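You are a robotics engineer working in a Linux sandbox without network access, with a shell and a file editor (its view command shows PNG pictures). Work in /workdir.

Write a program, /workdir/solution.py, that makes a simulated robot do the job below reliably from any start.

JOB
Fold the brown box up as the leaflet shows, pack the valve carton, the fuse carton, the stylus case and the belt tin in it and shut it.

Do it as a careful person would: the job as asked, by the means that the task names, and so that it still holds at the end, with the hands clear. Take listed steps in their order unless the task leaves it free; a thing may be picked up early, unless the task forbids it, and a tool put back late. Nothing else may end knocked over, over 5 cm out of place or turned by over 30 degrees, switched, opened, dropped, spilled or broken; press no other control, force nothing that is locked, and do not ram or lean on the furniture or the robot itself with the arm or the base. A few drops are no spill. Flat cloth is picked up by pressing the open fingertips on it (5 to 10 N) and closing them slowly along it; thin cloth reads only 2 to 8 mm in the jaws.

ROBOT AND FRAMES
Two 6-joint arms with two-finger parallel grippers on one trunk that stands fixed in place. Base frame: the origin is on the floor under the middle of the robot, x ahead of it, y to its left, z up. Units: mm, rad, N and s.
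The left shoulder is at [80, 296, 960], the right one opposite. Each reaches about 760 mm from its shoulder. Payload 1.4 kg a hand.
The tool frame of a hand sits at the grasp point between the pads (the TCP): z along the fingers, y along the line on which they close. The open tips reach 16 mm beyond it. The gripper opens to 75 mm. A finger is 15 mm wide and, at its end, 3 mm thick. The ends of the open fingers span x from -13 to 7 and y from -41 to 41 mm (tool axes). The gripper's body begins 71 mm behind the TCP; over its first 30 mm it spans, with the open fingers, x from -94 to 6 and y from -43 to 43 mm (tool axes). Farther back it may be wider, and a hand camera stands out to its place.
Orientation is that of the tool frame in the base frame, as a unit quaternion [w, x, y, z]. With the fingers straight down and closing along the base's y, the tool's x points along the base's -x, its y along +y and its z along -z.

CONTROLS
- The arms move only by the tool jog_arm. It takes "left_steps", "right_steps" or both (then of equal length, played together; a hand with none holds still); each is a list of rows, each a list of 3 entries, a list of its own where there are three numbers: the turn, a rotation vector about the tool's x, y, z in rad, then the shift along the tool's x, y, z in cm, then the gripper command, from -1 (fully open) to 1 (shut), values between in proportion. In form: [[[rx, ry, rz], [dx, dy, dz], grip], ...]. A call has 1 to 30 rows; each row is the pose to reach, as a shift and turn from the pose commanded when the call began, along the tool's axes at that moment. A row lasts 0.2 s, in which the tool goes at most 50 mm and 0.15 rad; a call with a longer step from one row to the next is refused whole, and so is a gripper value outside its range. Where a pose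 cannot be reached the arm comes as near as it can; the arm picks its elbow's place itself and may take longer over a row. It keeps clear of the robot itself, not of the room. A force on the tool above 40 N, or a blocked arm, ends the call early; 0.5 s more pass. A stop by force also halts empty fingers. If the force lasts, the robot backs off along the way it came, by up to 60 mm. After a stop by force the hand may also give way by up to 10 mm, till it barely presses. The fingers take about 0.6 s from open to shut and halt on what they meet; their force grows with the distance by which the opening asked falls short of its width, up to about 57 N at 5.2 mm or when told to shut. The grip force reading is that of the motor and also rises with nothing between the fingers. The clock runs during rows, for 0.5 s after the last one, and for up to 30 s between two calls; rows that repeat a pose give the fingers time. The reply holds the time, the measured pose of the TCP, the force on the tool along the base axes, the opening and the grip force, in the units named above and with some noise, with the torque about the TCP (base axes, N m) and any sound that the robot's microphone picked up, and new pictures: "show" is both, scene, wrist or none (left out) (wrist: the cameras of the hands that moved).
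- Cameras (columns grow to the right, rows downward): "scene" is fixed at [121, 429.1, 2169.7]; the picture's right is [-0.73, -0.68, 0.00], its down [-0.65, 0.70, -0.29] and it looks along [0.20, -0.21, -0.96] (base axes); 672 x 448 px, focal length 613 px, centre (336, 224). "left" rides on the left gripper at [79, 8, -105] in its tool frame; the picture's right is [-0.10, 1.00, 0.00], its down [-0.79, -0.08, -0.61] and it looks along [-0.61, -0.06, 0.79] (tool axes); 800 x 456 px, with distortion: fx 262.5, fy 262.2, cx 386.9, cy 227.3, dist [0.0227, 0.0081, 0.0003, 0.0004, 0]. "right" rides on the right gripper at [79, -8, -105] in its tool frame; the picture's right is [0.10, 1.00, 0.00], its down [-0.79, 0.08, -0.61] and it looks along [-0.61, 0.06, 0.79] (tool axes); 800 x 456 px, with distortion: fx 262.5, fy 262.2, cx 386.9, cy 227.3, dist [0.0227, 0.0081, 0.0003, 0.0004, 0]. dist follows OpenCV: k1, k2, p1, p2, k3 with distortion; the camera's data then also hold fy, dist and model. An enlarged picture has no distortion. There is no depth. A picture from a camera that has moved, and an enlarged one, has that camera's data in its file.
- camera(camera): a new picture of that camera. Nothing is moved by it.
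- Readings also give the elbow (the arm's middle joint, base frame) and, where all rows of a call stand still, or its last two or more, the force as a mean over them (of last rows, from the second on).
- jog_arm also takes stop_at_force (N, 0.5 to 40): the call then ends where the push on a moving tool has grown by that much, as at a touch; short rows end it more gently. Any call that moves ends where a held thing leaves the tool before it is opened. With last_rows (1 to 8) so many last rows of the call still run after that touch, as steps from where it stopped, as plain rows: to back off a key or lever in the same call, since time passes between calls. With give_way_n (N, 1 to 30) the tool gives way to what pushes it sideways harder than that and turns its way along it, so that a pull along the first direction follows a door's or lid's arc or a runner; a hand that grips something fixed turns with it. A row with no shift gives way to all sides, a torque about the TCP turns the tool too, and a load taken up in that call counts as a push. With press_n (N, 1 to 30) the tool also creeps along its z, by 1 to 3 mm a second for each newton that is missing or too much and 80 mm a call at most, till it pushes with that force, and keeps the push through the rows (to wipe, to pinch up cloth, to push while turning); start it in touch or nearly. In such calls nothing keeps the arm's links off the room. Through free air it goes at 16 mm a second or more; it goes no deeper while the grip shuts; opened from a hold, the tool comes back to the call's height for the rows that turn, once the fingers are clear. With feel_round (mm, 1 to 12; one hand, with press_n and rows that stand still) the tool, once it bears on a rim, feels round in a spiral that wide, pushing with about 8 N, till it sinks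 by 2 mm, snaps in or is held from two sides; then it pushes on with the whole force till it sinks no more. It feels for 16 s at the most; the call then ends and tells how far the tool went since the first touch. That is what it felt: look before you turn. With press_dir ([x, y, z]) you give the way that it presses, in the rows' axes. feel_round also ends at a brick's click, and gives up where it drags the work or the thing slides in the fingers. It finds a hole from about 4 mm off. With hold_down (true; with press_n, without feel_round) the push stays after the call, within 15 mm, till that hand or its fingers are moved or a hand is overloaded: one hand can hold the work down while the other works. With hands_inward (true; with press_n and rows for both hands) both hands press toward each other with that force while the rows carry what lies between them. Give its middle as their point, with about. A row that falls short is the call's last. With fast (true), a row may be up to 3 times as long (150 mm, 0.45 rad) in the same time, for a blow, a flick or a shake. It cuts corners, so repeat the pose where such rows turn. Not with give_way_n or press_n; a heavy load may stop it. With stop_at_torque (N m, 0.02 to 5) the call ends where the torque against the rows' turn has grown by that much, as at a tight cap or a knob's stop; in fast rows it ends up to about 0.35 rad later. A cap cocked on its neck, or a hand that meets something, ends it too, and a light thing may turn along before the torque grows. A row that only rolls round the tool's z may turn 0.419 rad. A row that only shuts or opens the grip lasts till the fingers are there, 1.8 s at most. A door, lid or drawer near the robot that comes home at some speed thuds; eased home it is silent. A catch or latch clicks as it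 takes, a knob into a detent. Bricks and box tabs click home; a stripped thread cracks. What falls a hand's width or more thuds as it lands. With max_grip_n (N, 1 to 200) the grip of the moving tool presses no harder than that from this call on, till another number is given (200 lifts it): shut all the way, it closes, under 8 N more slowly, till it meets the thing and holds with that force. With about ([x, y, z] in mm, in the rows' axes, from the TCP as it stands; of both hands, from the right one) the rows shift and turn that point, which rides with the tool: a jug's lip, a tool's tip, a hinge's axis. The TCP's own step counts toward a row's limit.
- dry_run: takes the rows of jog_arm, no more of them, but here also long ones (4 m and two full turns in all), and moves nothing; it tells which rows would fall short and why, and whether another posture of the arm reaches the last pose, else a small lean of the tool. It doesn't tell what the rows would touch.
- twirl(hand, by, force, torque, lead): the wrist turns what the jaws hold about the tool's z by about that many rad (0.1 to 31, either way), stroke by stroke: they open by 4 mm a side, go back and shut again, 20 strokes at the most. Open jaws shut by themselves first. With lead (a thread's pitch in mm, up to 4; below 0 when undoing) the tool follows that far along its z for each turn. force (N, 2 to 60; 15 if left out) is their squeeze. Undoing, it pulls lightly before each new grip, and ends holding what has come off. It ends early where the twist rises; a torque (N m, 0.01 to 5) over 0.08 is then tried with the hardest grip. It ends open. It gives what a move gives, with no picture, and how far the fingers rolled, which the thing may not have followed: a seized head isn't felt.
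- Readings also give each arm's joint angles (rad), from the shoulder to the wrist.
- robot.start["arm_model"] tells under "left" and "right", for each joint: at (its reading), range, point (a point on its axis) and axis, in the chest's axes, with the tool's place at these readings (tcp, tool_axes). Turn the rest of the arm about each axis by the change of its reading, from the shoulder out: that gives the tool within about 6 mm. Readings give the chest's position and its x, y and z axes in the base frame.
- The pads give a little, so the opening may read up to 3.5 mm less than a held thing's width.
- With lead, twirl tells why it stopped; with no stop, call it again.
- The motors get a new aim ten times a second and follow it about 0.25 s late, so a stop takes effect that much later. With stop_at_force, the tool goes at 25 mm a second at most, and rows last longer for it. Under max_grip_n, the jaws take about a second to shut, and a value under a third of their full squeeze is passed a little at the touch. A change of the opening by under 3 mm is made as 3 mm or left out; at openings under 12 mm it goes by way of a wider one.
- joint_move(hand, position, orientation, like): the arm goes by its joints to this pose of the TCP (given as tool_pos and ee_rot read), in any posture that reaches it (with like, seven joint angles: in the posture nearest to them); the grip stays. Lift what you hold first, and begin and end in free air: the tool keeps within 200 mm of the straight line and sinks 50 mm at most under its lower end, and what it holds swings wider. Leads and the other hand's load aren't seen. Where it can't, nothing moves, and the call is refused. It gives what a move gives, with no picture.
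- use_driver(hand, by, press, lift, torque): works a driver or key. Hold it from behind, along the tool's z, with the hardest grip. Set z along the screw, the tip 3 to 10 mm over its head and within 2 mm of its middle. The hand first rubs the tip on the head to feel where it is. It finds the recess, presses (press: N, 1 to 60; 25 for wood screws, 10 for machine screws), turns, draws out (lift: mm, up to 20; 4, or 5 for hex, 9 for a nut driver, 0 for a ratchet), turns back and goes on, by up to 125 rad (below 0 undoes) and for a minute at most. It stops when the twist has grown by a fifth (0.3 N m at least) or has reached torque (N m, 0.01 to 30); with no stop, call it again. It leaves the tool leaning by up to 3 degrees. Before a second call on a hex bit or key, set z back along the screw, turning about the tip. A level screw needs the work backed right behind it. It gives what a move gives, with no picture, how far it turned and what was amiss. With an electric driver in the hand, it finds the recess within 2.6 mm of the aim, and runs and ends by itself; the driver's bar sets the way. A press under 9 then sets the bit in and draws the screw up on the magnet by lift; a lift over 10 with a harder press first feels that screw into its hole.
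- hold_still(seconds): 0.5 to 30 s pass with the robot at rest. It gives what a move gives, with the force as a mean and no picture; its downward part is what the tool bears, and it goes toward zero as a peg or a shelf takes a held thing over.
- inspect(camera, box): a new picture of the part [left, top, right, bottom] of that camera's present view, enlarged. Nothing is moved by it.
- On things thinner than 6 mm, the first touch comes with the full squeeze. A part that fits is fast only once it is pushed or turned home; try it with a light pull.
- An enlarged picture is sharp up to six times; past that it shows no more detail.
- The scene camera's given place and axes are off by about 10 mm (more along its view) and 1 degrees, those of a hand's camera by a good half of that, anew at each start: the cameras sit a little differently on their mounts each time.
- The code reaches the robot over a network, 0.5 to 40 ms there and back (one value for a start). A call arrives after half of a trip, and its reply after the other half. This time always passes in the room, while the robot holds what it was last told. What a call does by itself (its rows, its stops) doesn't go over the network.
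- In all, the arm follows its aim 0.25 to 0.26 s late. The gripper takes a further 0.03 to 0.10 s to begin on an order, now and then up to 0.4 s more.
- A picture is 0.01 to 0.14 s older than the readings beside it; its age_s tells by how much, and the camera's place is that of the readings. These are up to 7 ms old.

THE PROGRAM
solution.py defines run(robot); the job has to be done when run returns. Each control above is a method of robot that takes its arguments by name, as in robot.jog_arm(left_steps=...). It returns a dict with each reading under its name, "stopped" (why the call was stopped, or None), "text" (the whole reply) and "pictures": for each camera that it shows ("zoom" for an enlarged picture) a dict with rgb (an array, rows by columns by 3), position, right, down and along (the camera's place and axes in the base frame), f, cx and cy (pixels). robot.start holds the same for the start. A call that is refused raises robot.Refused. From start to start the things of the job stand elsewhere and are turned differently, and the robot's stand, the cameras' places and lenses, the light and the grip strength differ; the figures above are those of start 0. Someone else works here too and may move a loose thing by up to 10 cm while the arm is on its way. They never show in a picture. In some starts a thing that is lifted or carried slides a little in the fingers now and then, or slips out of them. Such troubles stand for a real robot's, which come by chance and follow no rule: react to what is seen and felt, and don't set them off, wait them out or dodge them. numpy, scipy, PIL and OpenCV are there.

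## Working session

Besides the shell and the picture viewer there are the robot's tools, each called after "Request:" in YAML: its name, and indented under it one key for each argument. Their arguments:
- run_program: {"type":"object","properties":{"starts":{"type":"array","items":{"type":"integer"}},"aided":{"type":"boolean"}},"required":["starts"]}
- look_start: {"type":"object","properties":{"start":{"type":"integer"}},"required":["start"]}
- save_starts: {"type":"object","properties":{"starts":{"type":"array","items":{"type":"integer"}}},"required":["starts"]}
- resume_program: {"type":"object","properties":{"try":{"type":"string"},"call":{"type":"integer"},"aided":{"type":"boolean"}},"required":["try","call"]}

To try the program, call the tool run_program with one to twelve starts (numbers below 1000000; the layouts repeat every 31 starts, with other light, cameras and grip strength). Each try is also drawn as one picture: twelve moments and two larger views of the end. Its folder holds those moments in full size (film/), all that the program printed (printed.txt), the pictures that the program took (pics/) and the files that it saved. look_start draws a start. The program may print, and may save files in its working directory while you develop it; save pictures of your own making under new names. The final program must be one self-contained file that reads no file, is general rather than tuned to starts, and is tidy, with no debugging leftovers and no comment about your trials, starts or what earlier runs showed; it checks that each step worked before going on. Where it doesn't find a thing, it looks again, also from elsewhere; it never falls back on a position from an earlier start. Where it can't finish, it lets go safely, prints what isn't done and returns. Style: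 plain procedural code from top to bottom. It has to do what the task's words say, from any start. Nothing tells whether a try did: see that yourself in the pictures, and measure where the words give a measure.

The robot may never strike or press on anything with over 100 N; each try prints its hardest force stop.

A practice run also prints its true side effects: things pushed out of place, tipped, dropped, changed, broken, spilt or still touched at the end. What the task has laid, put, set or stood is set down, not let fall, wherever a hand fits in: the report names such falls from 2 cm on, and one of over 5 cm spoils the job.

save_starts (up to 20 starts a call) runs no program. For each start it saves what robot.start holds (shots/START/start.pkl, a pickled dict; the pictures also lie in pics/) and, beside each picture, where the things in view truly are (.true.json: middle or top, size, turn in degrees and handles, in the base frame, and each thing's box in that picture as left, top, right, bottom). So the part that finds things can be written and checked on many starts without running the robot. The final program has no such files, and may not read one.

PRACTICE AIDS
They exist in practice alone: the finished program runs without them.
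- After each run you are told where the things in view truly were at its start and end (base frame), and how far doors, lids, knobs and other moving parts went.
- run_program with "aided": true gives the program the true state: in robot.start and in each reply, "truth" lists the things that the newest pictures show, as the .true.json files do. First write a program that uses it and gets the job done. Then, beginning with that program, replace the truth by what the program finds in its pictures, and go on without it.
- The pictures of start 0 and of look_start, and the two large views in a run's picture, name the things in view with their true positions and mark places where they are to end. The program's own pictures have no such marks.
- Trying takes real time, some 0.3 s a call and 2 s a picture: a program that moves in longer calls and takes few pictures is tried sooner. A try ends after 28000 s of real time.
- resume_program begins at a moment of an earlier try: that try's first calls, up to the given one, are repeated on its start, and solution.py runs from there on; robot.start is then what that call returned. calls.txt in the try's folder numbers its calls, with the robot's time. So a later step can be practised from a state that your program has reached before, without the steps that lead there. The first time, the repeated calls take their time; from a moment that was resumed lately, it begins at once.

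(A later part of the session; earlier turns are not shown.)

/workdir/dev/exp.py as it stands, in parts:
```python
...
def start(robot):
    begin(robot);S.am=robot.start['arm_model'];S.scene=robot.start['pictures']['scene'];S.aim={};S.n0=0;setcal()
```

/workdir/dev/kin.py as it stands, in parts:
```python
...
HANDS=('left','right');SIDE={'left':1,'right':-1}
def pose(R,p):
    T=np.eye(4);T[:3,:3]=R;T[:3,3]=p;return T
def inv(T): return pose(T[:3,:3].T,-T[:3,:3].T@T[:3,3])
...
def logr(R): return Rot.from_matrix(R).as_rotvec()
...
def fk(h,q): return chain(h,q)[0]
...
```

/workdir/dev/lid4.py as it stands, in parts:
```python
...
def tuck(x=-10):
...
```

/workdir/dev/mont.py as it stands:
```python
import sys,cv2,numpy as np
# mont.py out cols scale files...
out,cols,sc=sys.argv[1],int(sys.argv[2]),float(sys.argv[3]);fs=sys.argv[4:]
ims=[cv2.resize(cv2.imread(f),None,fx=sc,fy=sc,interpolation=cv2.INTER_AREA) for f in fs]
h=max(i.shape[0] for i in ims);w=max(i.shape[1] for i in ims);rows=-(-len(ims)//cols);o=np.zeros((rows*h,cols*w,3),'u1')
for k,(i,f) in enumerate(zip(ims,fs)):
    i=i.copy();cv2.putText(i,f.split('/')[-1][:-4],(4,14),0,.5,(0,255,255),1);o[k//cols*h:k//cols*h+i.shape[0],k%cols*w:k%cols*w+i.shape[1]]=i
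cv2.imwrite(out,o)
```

```bash
cd /workdir
cp dev/lid4.py dev/lid4_ok.py; cat dev/flatfit.py dev/cal1.py dev/cal2.py dev/cal_s2.py; python3 -c "
import json
d=json.load(open('shots/2/pics/000_scene.true.json'))
print(d.keys())
for t in d['things']:
    if not t['name'].startswith('brown box '): print({k:v for k,v in t.items() if k!='box'})
"; cat shots/2/pics/000_left.json
```

```text
import sys;sys.path.insert(0,'/workdir/dev')
from base import *
HALF=np.array([(0,285.6),(76.3,285.6),(87.9,246),(93.6,246),(93.6,238.6),(133,223),(132.8,167.2),(125,151.4),(116.4,138.7),(108.6,130.1),(100.5,124.8),(93.2,122.9),(93.2,117.2),(96.8,117.2),(96.6,66),(99.8,66),(99.8,120.6),(133,120.6),(142.7,100.8),(142.6,65.8),(144.5,65.8),(144.5,-65.8),(142.3,-65.8),(142.2,-104.9),(132.3,-124.5),(99.6,-124.5),(99.6,-66),(96.6,-66),(97.6,-74.6),(97.6,-117),(93.4,-117),(90.5,-168),(70.3,-168),(68.3,-171),(37.5,-171),(35.6,-168),(0,-168)])
OUT=np.r_[HALF,HALF[-2:0:-1]*[-1,1]]
SLOT=np.array([(34.9,-60),(34.9,-64.4),(71.4,-64.4),(71.4,-60)])
def samples(polys,step=4):
    P=[];D=[]
    for poly in polys:
        for a,b in zip(poly,np.roll(poly,-1,0)):
            L=np.linalg.norm(b-a)
            if L<7:continue
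            n=max(1,int((L-4)/step))
            for s in (2+(np.arange(n)+.5)/n*(L-4))/L:P.append(a+s*(b-a));D.append((b-a)/L)
    return np.array(P),np.array(D)
def campose(p): return pose(Rot.from_matrix(np.array([p['right'],p['down'],p['along']]).T).as_matrix(),p['position'])
def proj(p,Pc):
    x=Pc[:,0]/Pc[:,2];y=Pc[:,1]/Pc[:,2]
    if 'dist' in p:
        k1,k2,p1,p2,k3=p['dist'];r=x*x+y*y;f=1+k1*r+k2*r*r+k3*r**3
        x,y=x*f+2*p1*x*y+p2*(r+2*x*x),y*f+p1*(r+2*y*y)+2*p2*x*y
    return np.c_[x*p['f']+p['cx']-.5,y*p.get('fy',p['f'])+p['cy']-.5]
def ap(T,P): return P@T[:3,:3].T+T[:3,3]
def fit(p,T,dbg=None,z=2.8):
    rgb=p['rgb'].astype('f4');feat=rgb[...,0]-rgb[...,2]*1.15;dark=cv2.dilate((rgb.max(2)<62).astype('u1'),np.ones((7,7)))
    P,D=samples([OUT]);keep=~((abs(abs(P[:,0])-98)<3)&(abs(P[:,1])>66)&(abs(P[:,1])<125));P=P[keep];D=D[keep]
    P=np.c_[P,np.full(len(P),z)];D=np.c_[D,np.zeros(len(P))];N=np.c_[-D[:,1],D[:,0],D[:,2]]
    h,w=feat.shape
    for rad in (30,30,20,14,10,6,4,3,3):
        f=cv2.GaussianBlur(feat,(0,0),max(.7,rad/12))
        C=inv(T)[:3,3];Q=P.copy();Q[((C-P)*N).sum(1)>0,2]=z
        Pc=ap(T,Q);u=proj(p,Pc);t=proj(p,ap(T,Q+D))-u;t/=np.linalg.norm(t,axis=1)[:,None];n=np.c_[t[:,1],-t[:,0]]
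        n*=np.sign((n*(proj(p,ap(T,Q+N))-u)).sum(1))[:,None]
        s=np.arange(-rad-1,rad+1.1,.5);G=(u[:,None]+n[:,None]*s[None,:,None]).astype('f4')
        pr=cv2.remap(f,G[...,0],G[...,1],cv2.INTER_LINEAR,borderMode=cv2.BORDER_REPLICATE);g=pr[:,:-2]-pr[:,2:];s=s[1:-1]
        g=g*(1-cv2.remap(dark,G[...,0],G[...,1],cv2.INTER_NEAREST)[:,1:-1])
        k=np.clip(g.argmax(1),1,len(s)-2);i=np.arange(len(k));a,b,c=g[i,k-1],g[i,k],g[i,k+1];d=s[k]+.25*(a-c)/np.minimum(a-2*b+c,-1e-3)
        ok=(Pc[:,2]>30)&(u[:,0]>3)&(u[:,0]<w-4)&(u[:,1]>3)&(u[:,1]<h-4)&(b>8/max(1,rad/10))&(abs(d)<rad)&(np.hypot(Pc[:,0],Pc[:,1])<2*Pc[:,2])
        tgt=u+n*d[:,None]
        for it in range(4):
            Pc=ap(T,Q[ok]);u0=proj(p,Pc);r=((tgt[ok]-u0)*n[ok]).sum(1);Jm=[]
            for j in range(6):
                e=np.zeros(6);e[j]=1;Jm.append(((proj(p,Pc+e[:3]*.01+np.cross(e[3:]*1e-4,Pc))-u0)*n[ok]).sum(1)/(.01 if j<3 else 1e-4))
            Jm=np.array(Jm).T;wt=1/(1+(r/(rad/5))**2)
            H=Jm.T@(Jm*wt[:,None]);x=np.linalg.solve(H+np.diag([1e-1]*3+[1e3]*3)*rad/10,Jm.T@(wt*r));T=pose(rotv(x[3:]),x[:3])@T
    if dbg:
        o=cv2.resize(p['rgb'][...,::-1],None,fx=2,fy=2)
        for a,good in zip(proj(p,ap(T,Q)),ok): cv2.circle(o,tuple(np.clip(np.round(a*2+.5),-9999,9999).astype(int)),1,(0,255,0) if good else (0,0,255),-1)
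        cv2.imwrite(dbg,o)
    return T,ok.sum(),np.median(abs(r))
if __name__=='__main__':
    log=pickle.load(open(sys.argv[1]+'/log.pkl','rb'));B=pose(rz(8),[432,160,740]);res=[]
    for i,(n,c,r) in enumerate(log[1:]):
        for h,p in r['pictures'].items():
            C=campose(p);T,n,e=fit(p,inv(C)@B,f'pics/ff{i}.png');Ct=B@inv(T);M=measured(r,h);Mt=Ct@inv(C)@M
            print(i,h,n,round(e,2),'tcp err',Mt[:3,3]-M[:3,3],'rot world',np.degrees(logr(Mt[:3,:3]@M[:3,:3].T)),'tool',np.degrees(logr(M[:3,:3].T@Mt[:3,:3])),np.array(r[h+'_joint angles'])[J])
            res.append((h,np.array(r[h+'_joint angles'])[J],M,Mt,n,e))
    pickle.dump((log[0][2]['arm_model'],res),open('dev/cal.pkl','wb'))
import sys;sys.path.insert(0,'/workdir/dev')
from base import *
from scipy.optimize import least_squares
np.set_printoptions(precision=2)
am,res=pickle.load(open('dev/cal.pkl','rb'));res=[r for r in res if r[4]>90]
for h,q,M,Mt,n,e in res:
    F=fk(am[h],q);print(h,'fk-read',F[:3,3]-M[:3,3],np.degrees(logr(F[:3,:3]@M[:3,:3].T)))
def tw(x): return pose(rotv(np.radians(x[3:6])),x[:3])
def f(x,use):
    out=[];B=pose(rz(x[2]),[432+x[0],160+x[1],0])@pose(np.eye(3),[-432,-160,0])
    for h,q,M,Mt,n,e in res:
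        y=x[3:].reshape(2,-1)[HANDS.index(h)]
        F,Jm,pt=fk(am[h],q,True)
        tau=Jm[2]/300
        P=fk(am[h],q+np.radians(y[:6]+y[12:18]*tau))@inv(F)@M@tw(y[6:12]);E=B@Mt
        out+=[P[:3,3]-E[:3,3],np.degrees(logr(P[:3,:3]@E[:3,:3].T))*3]
    sig=np.r_[.4,.4,.3,np.tile(np.r_[[2]*6,[3]*3,[.5]*3,[use]*6],2)]
    return np.r_[np.concatenate(out)/.7,x/sig]
for use in (1e-3,1):
    s=least_squares(f,np.zeros(39),args=(use,));print(s.x[:3]);print(s.x[3:].reshape(2,-1));r=s.fun[:6*len(res)].reshape(-1,6)*.7;print(r.std(0))
print(r)
import sys;sys.path.insert(0,'/workdir/dev')
from base import *
from scipy.optimize import least_squares
np.set_printoptions(precision=2)
am,res=pickle.load(open('dev/cal.pkl','rb'))
prev={h:np.array(am[h]['at'])[J] for h in HANDS};R=[]
for h,q,M,Mt,n,e in res:
    dq=q-prev[h];prev[h]=q
    if n>90:R.append((h,q,M,Mt,np.tanh(dq/.02)))
def tw(x): return pose(rotv(np.radians(x[3:6])),x[:3])
def grav(m,q):
    F,Jm,pt=fk(m,q,True);ax=Jm[3:].T
    coms=[(pt[1]+pt[2])/2,(pt[2]+pt[3])/2,pt[3],pt[4],(F@[-44,0,-90,1])[:3]];ms=[1.47,.98,.47,.4,.7];own=[1,2,3,4,5]
    return np.array([sum(ax[j]@np.cross(c-pt[j],[0,0,-9.81*mm])/1000 for c,mm,o in zip(coms,ms,own) if o>=j) for j in range(6)])
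G=[grav(am[r[0]],r[1]) for r in R]
def f(x,u1,u2,u3):
    out=[];B=pose(rz(x[2]),[432+x[0],160+x[1],0])@pose(np.eye(3),[-432,-160,0])
    for (h,q,M,Mt,sg),g in zip(R,G):
        y=x[21:].reshape(2,-1)[HANDS.index(h)]
        P=fk(am[h],q+np.radians(y[:6]+x[3:9]*g+x[9:15]*sg+x[15:21]*np.tanh(g/.1)))@inv(fk(am[h],q))@M@tw(y[6:12]);E=B@Mt
        out+=[P[:3,3]-E[:3,3],np.degrees(logr(P[:3,:3]@E[:3,:3].T))*3]
    sig=np.r_[.4,.4,.3,[u1]*6,[u2]*6,[u3]*6,np.tile(np.r_[[2]*6,[3]*3,[.5]*3],2)]
    return np.r_[np.concatenate(out)/.7,x/sig]
for use in ((1e-3,1e-3,1e-3),(1,1e-3,1e-3),(1e-3,1,1e-3),(1e-3,1e-3,1),(1,1,1)):
    s=least_squares(f,np.zeros(45),args=use);print(use,s.x[:3],s.x[3:9],s.x[9:15],s.x[15:21]);print(s.x[21:].reshape(2,-1));r=s.fun[:6*len(R)].reshape(-1,6)*.7;print('  rms',r.std(0))
def setcal():
    S.dq={'left':np.radians([-1.38,1.05,-1.35,2.24,-1.02,2.19]),'right':np.radians([0.86,-0.22,1.08,-1.14,1.19,3.48])}
    S.B=pose(rz(8.6),[431,161.9,740])
dict_keys(['time_s', 'things'])
{'name': 'brown box', 'centre': [432.0, 160.0, 741.0], 'size': [193.0, 138.0, 3.0], 'yaw': 8.0, 'tilt': 0, 'foot_top_z': [740.0, 743.0]}
{'name': 'valve carton', 'centre': [302.0, -117.0, 762.0], 'size': [68.0, 24.0, 24.0], 'yaw': -84.0, 'tilt': 0, 'foot_top_z': [750.0, 774.0]}
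{'name': 'fuse carton', 'centre': [371.0, -142.0, 762.0], 'size': [68.0, 24.0, 24.0], 'yaw': -99.0, 'tilt': 0, 'foot_top_z': [750.0, 774.0]}
{'name': 'stylus case', 'centre': [442.0, -107.0, 760.0], 'size': [42.0, 30.0, 20.0], 'yaw': -78.0, 'tilt': 0, 'foot_top_z': [750.0, 770.0]}
{'name': 'belt tin', 'centre': [516.0, -137.0, 759.0], 'size': [47.0, 47.0, 19.0], 'yaw': -90.0, 'tilt': 0, 'foot_top_z': [750.0, 769.0]}
{'name': 'putty tin', 'centre': [520.0, -375.0, 757.0], 'size': [40.0, 40.0, 34.0], 'yaw': -100.0, 'tilt': 0, 'foot_top_z': [740.0, 774.0]}
{"position": [231.8, 129.6, 1087.6], "right": [0.1002, 0.9949, -0.0104], "down": [0.7859, -0.0728, 0.6141], "along": [0.6102, -0.0697, -0.7892], "f": 262.5, "cx": 386.9, "cy": 227.3, "fy": 262.2, "dist": [0.0227, 0.0081, 0.0003, 0.0004, 0], "model": "radial", "age_s": 0.041}
```

```bash
cd /workdir; cat > dev/survey.py <<'E'
import sys,pickle,json,numpy as np,cv2
def rect(p,x0,x1,y0,y1,s,z=740):
    X,Y=np.meshgrid(np.arange(x1,x0,-s),np.arange(y1,y0,-s),indexing='ij');D=np.stack([X,Y,X*0+z],-1)-p['position']
    zc=D@p['along'];x=D@p['right']/zc;y=D@p['down']/zc
    if 'dist' in p:
        k1,k2,p1,p2,k3=p['dist'];r=x*x+y*y;f=1+k1*r+k2*r*r;x,y=x*f,y*f
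    return cv2.remap(p['rgb'],(x*p['f']+p['cx']-.5).astype('f4'),(y*p.get('fy',p['f'])+p['cy']-.5).astype('f4'),cv2.INTER_LINEAR)
ims=[]
for n in map(int,sys.argv[1:]):
    st=pickle.load(open(f'shots/{n}/start.pkl','rb'));s=3.2;im=rect(st['pictures']['scene'],100,900,-500,700,s)[...,::-1].copy()
    for x in range(200,900,100):cv2.line(im,(0,int((900-x)/s)),(8,int((900-x)/s)),(255,255,255))
    for y in (300,0,-300):cv2.circle(im,(int((700-y)/s),int((900-300)/s)),2,(255,255,0),-1)
    cv2.putText(im,str(n),(10,18),0,.6,(0,255,255),2);ims.append(im)
while len(ims)%4:ims.append(ims[0]*0)
cv2.imwrite('pics/m.png',np.vstack([np.hstack(ims[i:i+4]) for i in range(0,len(ims),4)]))
E
python3 dev/survey.py $(seq 0 15); cp pics/m.png pics/m1.png; python3 dev/survey.py $(seq 16 30)
```

```text
(no output)
```

View /workdir/pics/m1.png

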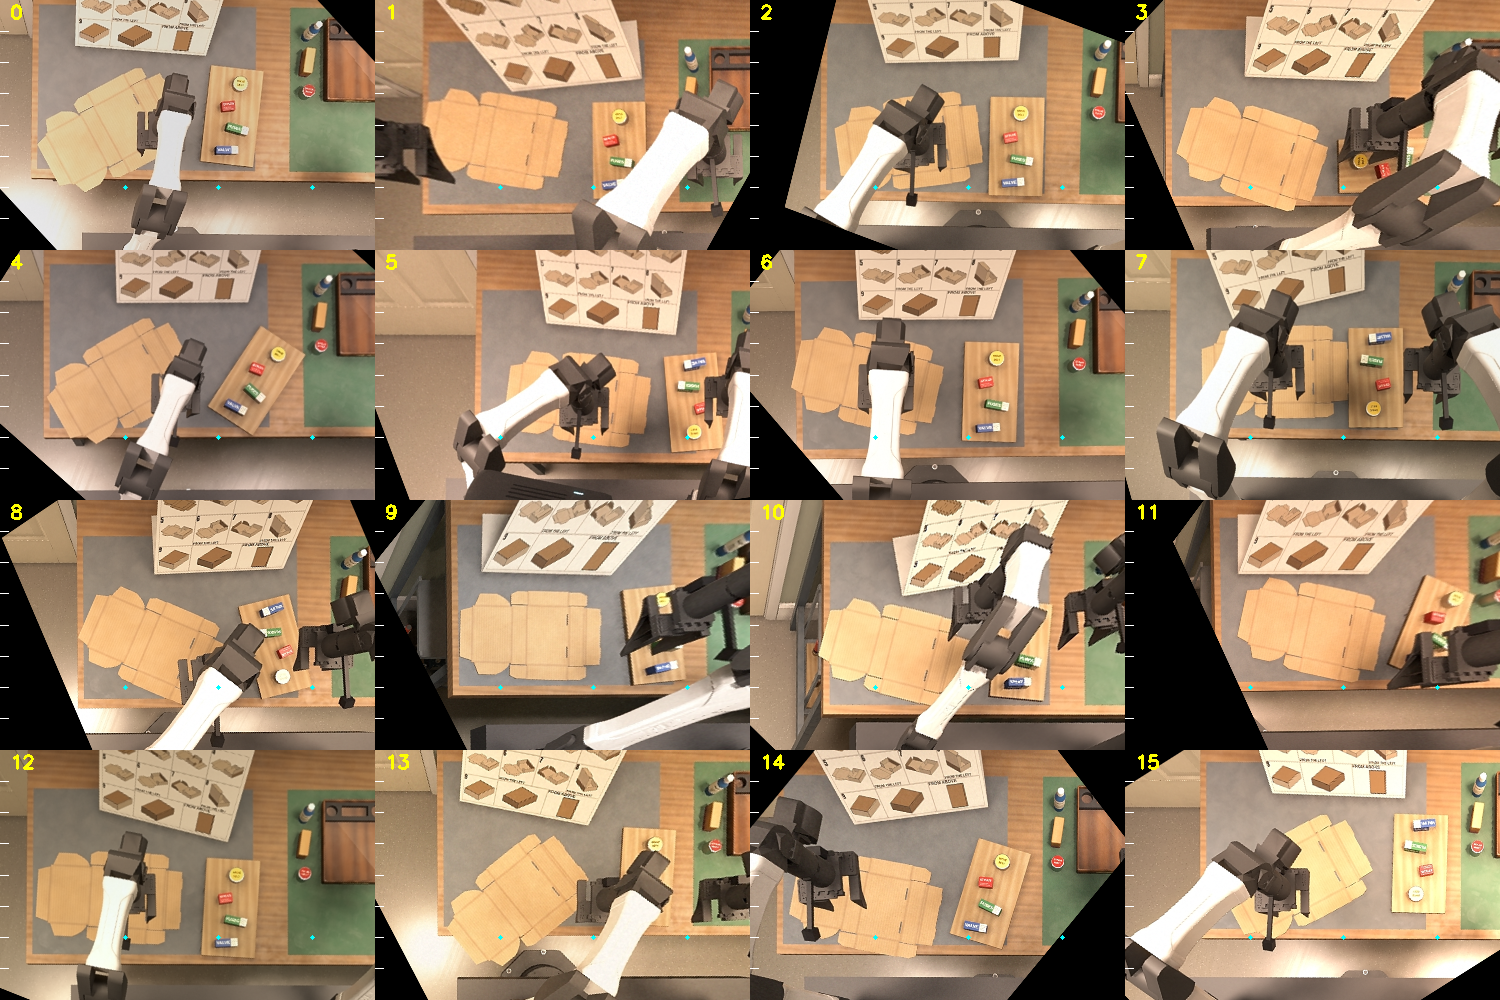

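View /workdir/pics/m.png

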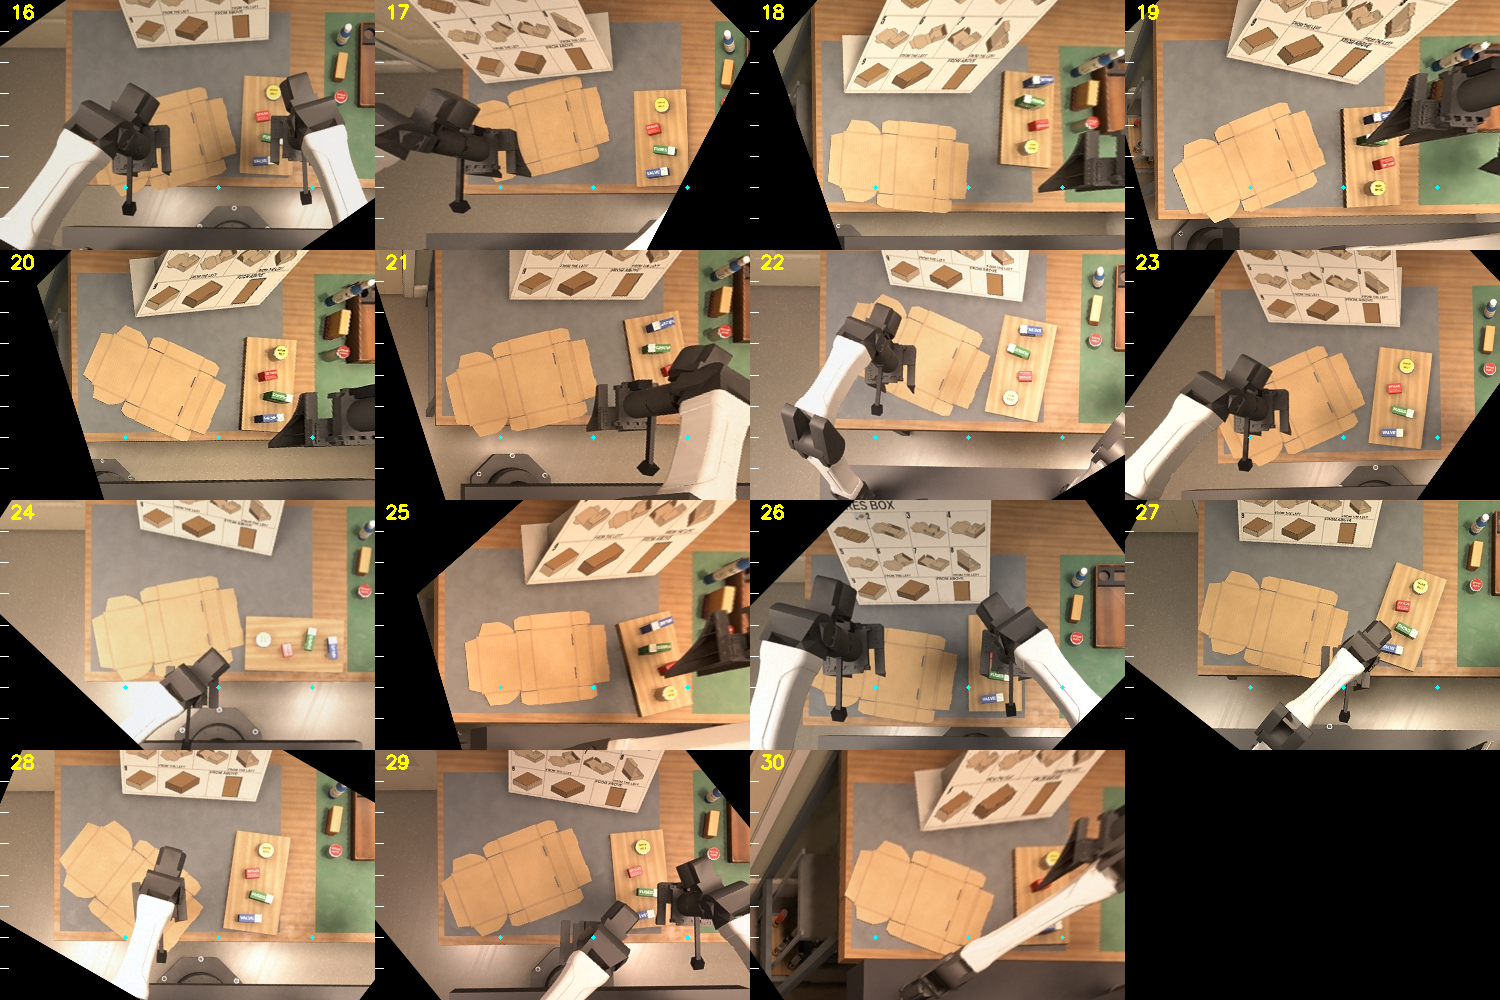

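```bash
cd /workdir; python3 dev/cal2.py 2>&1 | cut -c1-220; python3 - <<'E'
import json,glob,numpy as np
for n in range(31):
    T={}
    for f in glob.glob(f'shots/{n}/pics/000_*.true.json'):
        for t in json.load(open(f))['things']:T[t['name']]=t
    g=lambda k:(tuple(int(v) for v in T[k]['centre'][:2])+(int(T[k]['yaw']),)) if k in T else None
    print(n,*[g(k) for k in ('brown box','order board','valve carton','fuse carton','stylus case','belt tin','putty tin')])
print({k for k in T if not k.startswith('brown')})
E
```

```text
(0.001, 0.001, 0.001) [-0.96  1.89  0.6 ] [-0. -0.  0.  0.  0.  0.] [-0. -0. -0.  0. -0.  0.] [-0.  0. -0.  0.  0.  0.]
[[-1.38  1.05 -1.36  2.24 -1.02  2.19  5.63 -2.22 -2.58  0.07  0.58 -0.07]
 [ 0.86 -0.22  1.08 -1.14  1.19  3.48  3.85  0.1   1.97 -0.34 -0.2   0.24]]
  rms [1.7  1.68 1.16 0.89 0.93 0.51]
(1, 0.001, 0.001) [-0.98  1.98  0.57] [ 0.   -0.01  0.32  0.34  0.53  0.  ] [-0. -0.  0.  0. -0.  0.] [ 0.  0. -0.  0.  0.  0.]
[[-1.29  0.95 -2.8   2.29 -0.96  2.27  5.42 -1.55 -1.27  0.01  0.62 -0.08]
 [ 0.86 -0.22 -0.55 -1.3   1.18  3.52  3.84  0.06  2.91 -0.33 -0.19  0.24]]
  rms [1.5  1.63 1.12 0.77 0.84 0.5 ]
(0.001, 1, 0.001) [-0.89  1.91  0.72] [-0. -0.  0.  0. -0.  0.] [-0.15 -0.08 -0.1  -0.   -0.09  0.08] [-0.  0.  0.  0.  0.  0.]
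[[-1.39  1.03 -1.27  2.19 -1.03  2.28  5.22 -2.42 -2.75  0.05  0.55 -0.08]
 [ 0.74 -0.11  1.27 -1.4   1.12  3.34  4.01  1.09  0.63 -0.36 -0.18  0.2 ]]
  rms [1.38 1.68 1.16 0.76 0.94 0.53]
(0.001, 0.001, 1) [-0.93  1.84  0.61] [-0.  0.  0.  0. -0.  0.] [-0. -0. -0.  0. -0.  0.] [ 0.    0.1  -0.07  0.38  0.12  0.06]
[[-1.34  0.8  -1.47  2.38 -1.05  2.26  5.69 -1.71 -1.01 -0.03  0.56 -0.07]
 [ 0.84 -0.4   1.2  -1.47  1.14  3.46  3.83  0.13  2.45 -0.35 -0.21  0.24]]
  rms [1.56 1.63 1.21 0.77 0.8  0.51]
(1, 1, 1) [-0.72  1.89  0.76] [ 0.   -0.02  0.33 -0.11 -1.61  0.01] [-0.16 -0.02  0.03  0.05 -0.02  0.08] [-0.    0.17 -0.56  0.23  0.49  0.08]
[[-1.28  0.85 -2.3   2.29 -1.01  2.43  4.99 -1.49 -1.41 -0.06  0.59 -0.1 ]
 [ 0.73 -0.16  0.06 -1.48  1.04  3.3   3.79  1.19  1.21 -0.4  -0.19  0.19]]
  rms [1.21 1.52 1.1  0.72 0.8  0.53]
0 (520, 294, 29) None (431, -20, -90) (498, -52, -105) (571, -24, -84) (642, -62, -96) None
1 (474, 260, -11) None (323, -82, -84) (393, -107, -99) (463, -71, -78) (538, -101, -90) (520, -325, -100)
2 (432, 160, 8) None (302, -117, -84) (371, -142, -99) (442, -107, -78) (516, -137, -90) (520, -375, -100)
3 (390, 222, -18) (365, -153, 1) (357, -269, 7) (381, -198, -8) (345, -129, 13) (374, -53, 1) (520, -325, -100)
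4 (544, 254, 30) (518, -128, -124) (428, -56, -118) (472, -116, -133) (550, -125, -112) (596, -192, -124) None
5 (442, 9, -7) (433, -310, 95) (548, -310, 101) (476, -291, 86) (409, -332, 107) (332, -309, 95) None
6 (475, 269, -13) None (328, -46, -86) (397, -74, -101) (469, -42, -80) (542, -75, -92) None
7 (497, 162, 1) (480, -97, 91) (595, -106, 97) (525, -82, 82) (455, -118, 103) (380, -89, 91) None
8 (425, 156, -23) (436, -192, 104) (550, -174, 110) (476, -167, 95) (416, -217, 116) (336, -206, 104) (520, -425, -100)
9 (482, 141, -2) None (364, -198, -78) (436, -216, -93) (502, -175, -72) (580, -197, -84) None
10 (431, 222, -14) (442, -123, -95) (328, -103, -89) (395, -134, -104) (468, -105, -83) (540, -142, -95) None
11 (476, 35, -13) (477, -293, -114) (376, -237, -108) (430, -288, -123) (508, -284, -102) (565, -342, -114) None
12 (450, 280, -3) None (303, -31, -87) (371, -60, -102) (443, -29, -81) (517, -63, -93) (520, -275, -100)
13 (435, 200, 39) (477, -174, -93) (363, -157, -87) (432, -186, -102) (503, -155, -81) (577, -189, -93) None
14 (387, 265, -10) None (322, -25, -101) (382, -69, -116) (459, -56, -95) (522, -106, -107) (520, -275, -100)
15 (505, 92, 29) None (640, -262, 95) (571, -235, 80) (500, -268, 101) (426, -237, 89) None
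16 (440, 136, 15) (484, -153, -92) (369, -139, -86) (438, -166, -101) (510, -134, -80) (584, -167, -92) None
17 (508, 149, 14) None (352, -202, -82) (423, -225, -97) (491, -188, -76) (567, -215, -88) None
18 (387, 125, -5) (543, -248, 85) (657, -267, 91) (589, -236, 76) (516, -266, 97) (444, -230, 85) None
19 (379, 262, 21) None (489, -73, 98) (418, -51, 83) (350, -88, 104) (274, -61, 92) (470, -275, -100)
20 (463, 122, -25) None (359, -190, -88) (427, -220, -103) (499, -190, -82) (572, -225, -94) (570, -425, -100)
21 (483, 174, 13) None (644, -190, 106) (571, -177, 90) (508, -223, 112) (429, -206, 99) None
22 (507, 144, -23) None (597, -176, 85) (533, -139, 70) (458, -160, 91) (390, -116, 79) None
23 (438, 115, 24) None (326, -165, -92) (392, -200, -107) (466, -175, -86) (536, -215, -98) None
24 (513, 82, 11) (456, -261, -2) (443, -376, 5) (470, -306, -11) (437, -235, 11) (469, -161, -2) None
25 (397, 125, 6) (378, -194, 104) (492, -175, 110) (418, -168, 95) (359, -219, 116) (279, -209, 104) (470, -375, -100)
26 (357, 230, -8) (396, -72, -89) (281, -64, -83) (351, -88, -98) (420, -52, -77) (496, -81, -89) None
27 (494, 203, -13) (526, -162, -109) (421, -115, -103) (479, -161, -118) (556, -151, -97) (617, -204, -109) (620, -375, -100)
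28 (432, 262, -38) None (362, -67, -92) (428, -102, -107) (502, -76, -86) (573, -116, -98) None
29 (519, 194, 20) (495, -153, -86) (379, -152, -80) (451, -171, -95) (518, -131, -74) (595, -155, -86) (570, -375, -100)
30 (415, 112, -19) None (325, -222, -81) (396, -244, -96) (465, -206, -75) (541, -233, -87) None
{'valve carton', 'stylus case', 'belt tin', 'fuse carton'}
```

```bash
mkdir -p /workdir/src; cd /workdir; python3 - <<'E'
import pickle,numpy as np
for n in (0,1,5,9,17,30):
    s=pickle.load(open(f'shots/{n}/start.pkl','rb'));p=s['pictures']['left']
    print(n,s['chest position'],s['left_tool_pos'],s['right_tool_pos'],p['rgb'].shape,p['f'],p['cx'],p['cy'],p['dist'])
import sys;sys.path.insert(0,'dev');from kin import *
for n in (0,1,5,9,17,30):
    s=pickle.load(open(f'shots/{n}/start.pkl','rb'))
    for h in HANDS:
        p=s['pictures'][h];F=fk(h,np.array(s[h+'_joint angles'])[J]);C=pose(np.array([p['right'],p['down'],p['along']]).T,p['position']);M=inv(F)@C
        print(n,h,F[:3,3]-s[h+'_tool_pos'],M[:3,3],deg(logr(M[:3,:3])),end=' | ')
    print()
E
python3 dev/mont.py pics/m.png 3 0.62 shots/0/pics/000_left.png shots/9/pics/000_left.png shots/24/pics/000_left.png shots/17/pics/000_right.png shots/30/pics/000_right.png shots/26/pics/000_right.png
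```

```text
0 [-0.2, 0.0, 959.7] [378.4, 227.5, 951.2] [289.8, -423.1, 952.1] (456, 800, 3) 262.5 386.9 227.3 [0.0227 0.0081 0.0003 0.0004 0.    ]
1 [-0.0, -0.0, 960.1] [275.4, 191.2, 1024.7] [281.1, -436.4, 951.5] (456, 800, 3) 262.5 386.9 227.3 [0.0227 0.0081 0.0003 0.0004 0.    ]
5 [-0.0, -0.3, 960.0] [274.5, 6.8, 953.3] [277.8, -354.9, 1008.6] (456, 800, 3) 262.5 386.9 227.3 [0.0227 0.0081 0.0003 0.0004 0.    ]
9 [0.1, 0.1, 960.0] [317.8, 105.1, 953.0] [245.3, -484.0, 1003.1] (456, 800, 3) 262.5 386.9 227.3 [0.0227 0.0081 0.0003 0.0004 0.    ]
17 [-0.1, 0.1, 960.2] [314.7, 109.7, 952.8] [243.0, -485.5, 1003.3] (456, 800, 3) 262.5 386.9 227.3 [0.0227 0.0081 0.0003 0.0004 0.    ]
30 [-0.2, 0.0, 960.1] [270.3, 49.5, 987.3] [228.9, -498.6, 1025.5] (456, 800, 3) 262.5 386.9 227.3 [0.0227 0.0081 0.0003 0.0004 0.    ]
0 left [-0.2  0.4  0.1] [  78.6    7.  -104.8] [-28.4 -31.4  91.7] | 0 right [-0.1  0.2 -0.3] [  79.7   -8.8 -104.3] [-30.6 -27.8  81.1] | 
1 left [ 0.4 -0.5  0.1] [  78.7    8.1 -104.7] [-28.4 -31.3  91.7] | 1 right [ 0.1 -0.   0.1] [  78.8   -8.4 -104.5] [-30.5 -27.7  81.1] | 
5 left [-0.2  0.1  0. ] [  78.4    8.3 -104.4] [-28.4 -31.3  91.7] | 5 right [ 0.7  0.3 -0. ] [  78.8   -8.  -104.7] [-30.5 -27.6  81.1] | 
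9 left [ 0.1  0.1 -0.2] [  78.4    7.3 -104.8] [-28.3 -31.5  91.7] | 9 right [ 0.3  0.1 -0.4] [  79.2   -8.9 -104.7] [-30.4 -27.8  81.1] | 
17 left [-0.1 -0.2 -0. ] [  78.9    8.3 -104.8] [-28.5 -31.4  91.8] | 17 right [-0.1  0.1  0.1] [  78.3   -8.3 -104.2] [-30.6 -27.7  81.2] | 
30 left [0.4 0.3 0.2] [  79.3    8.5 -104.4] [-28.4 -31.4  91.8] | 30 right [-0.1 -0.2  0.3] [  78.2   -7.4 -104.1] [-30.7 -27.7  81.1] | 
```

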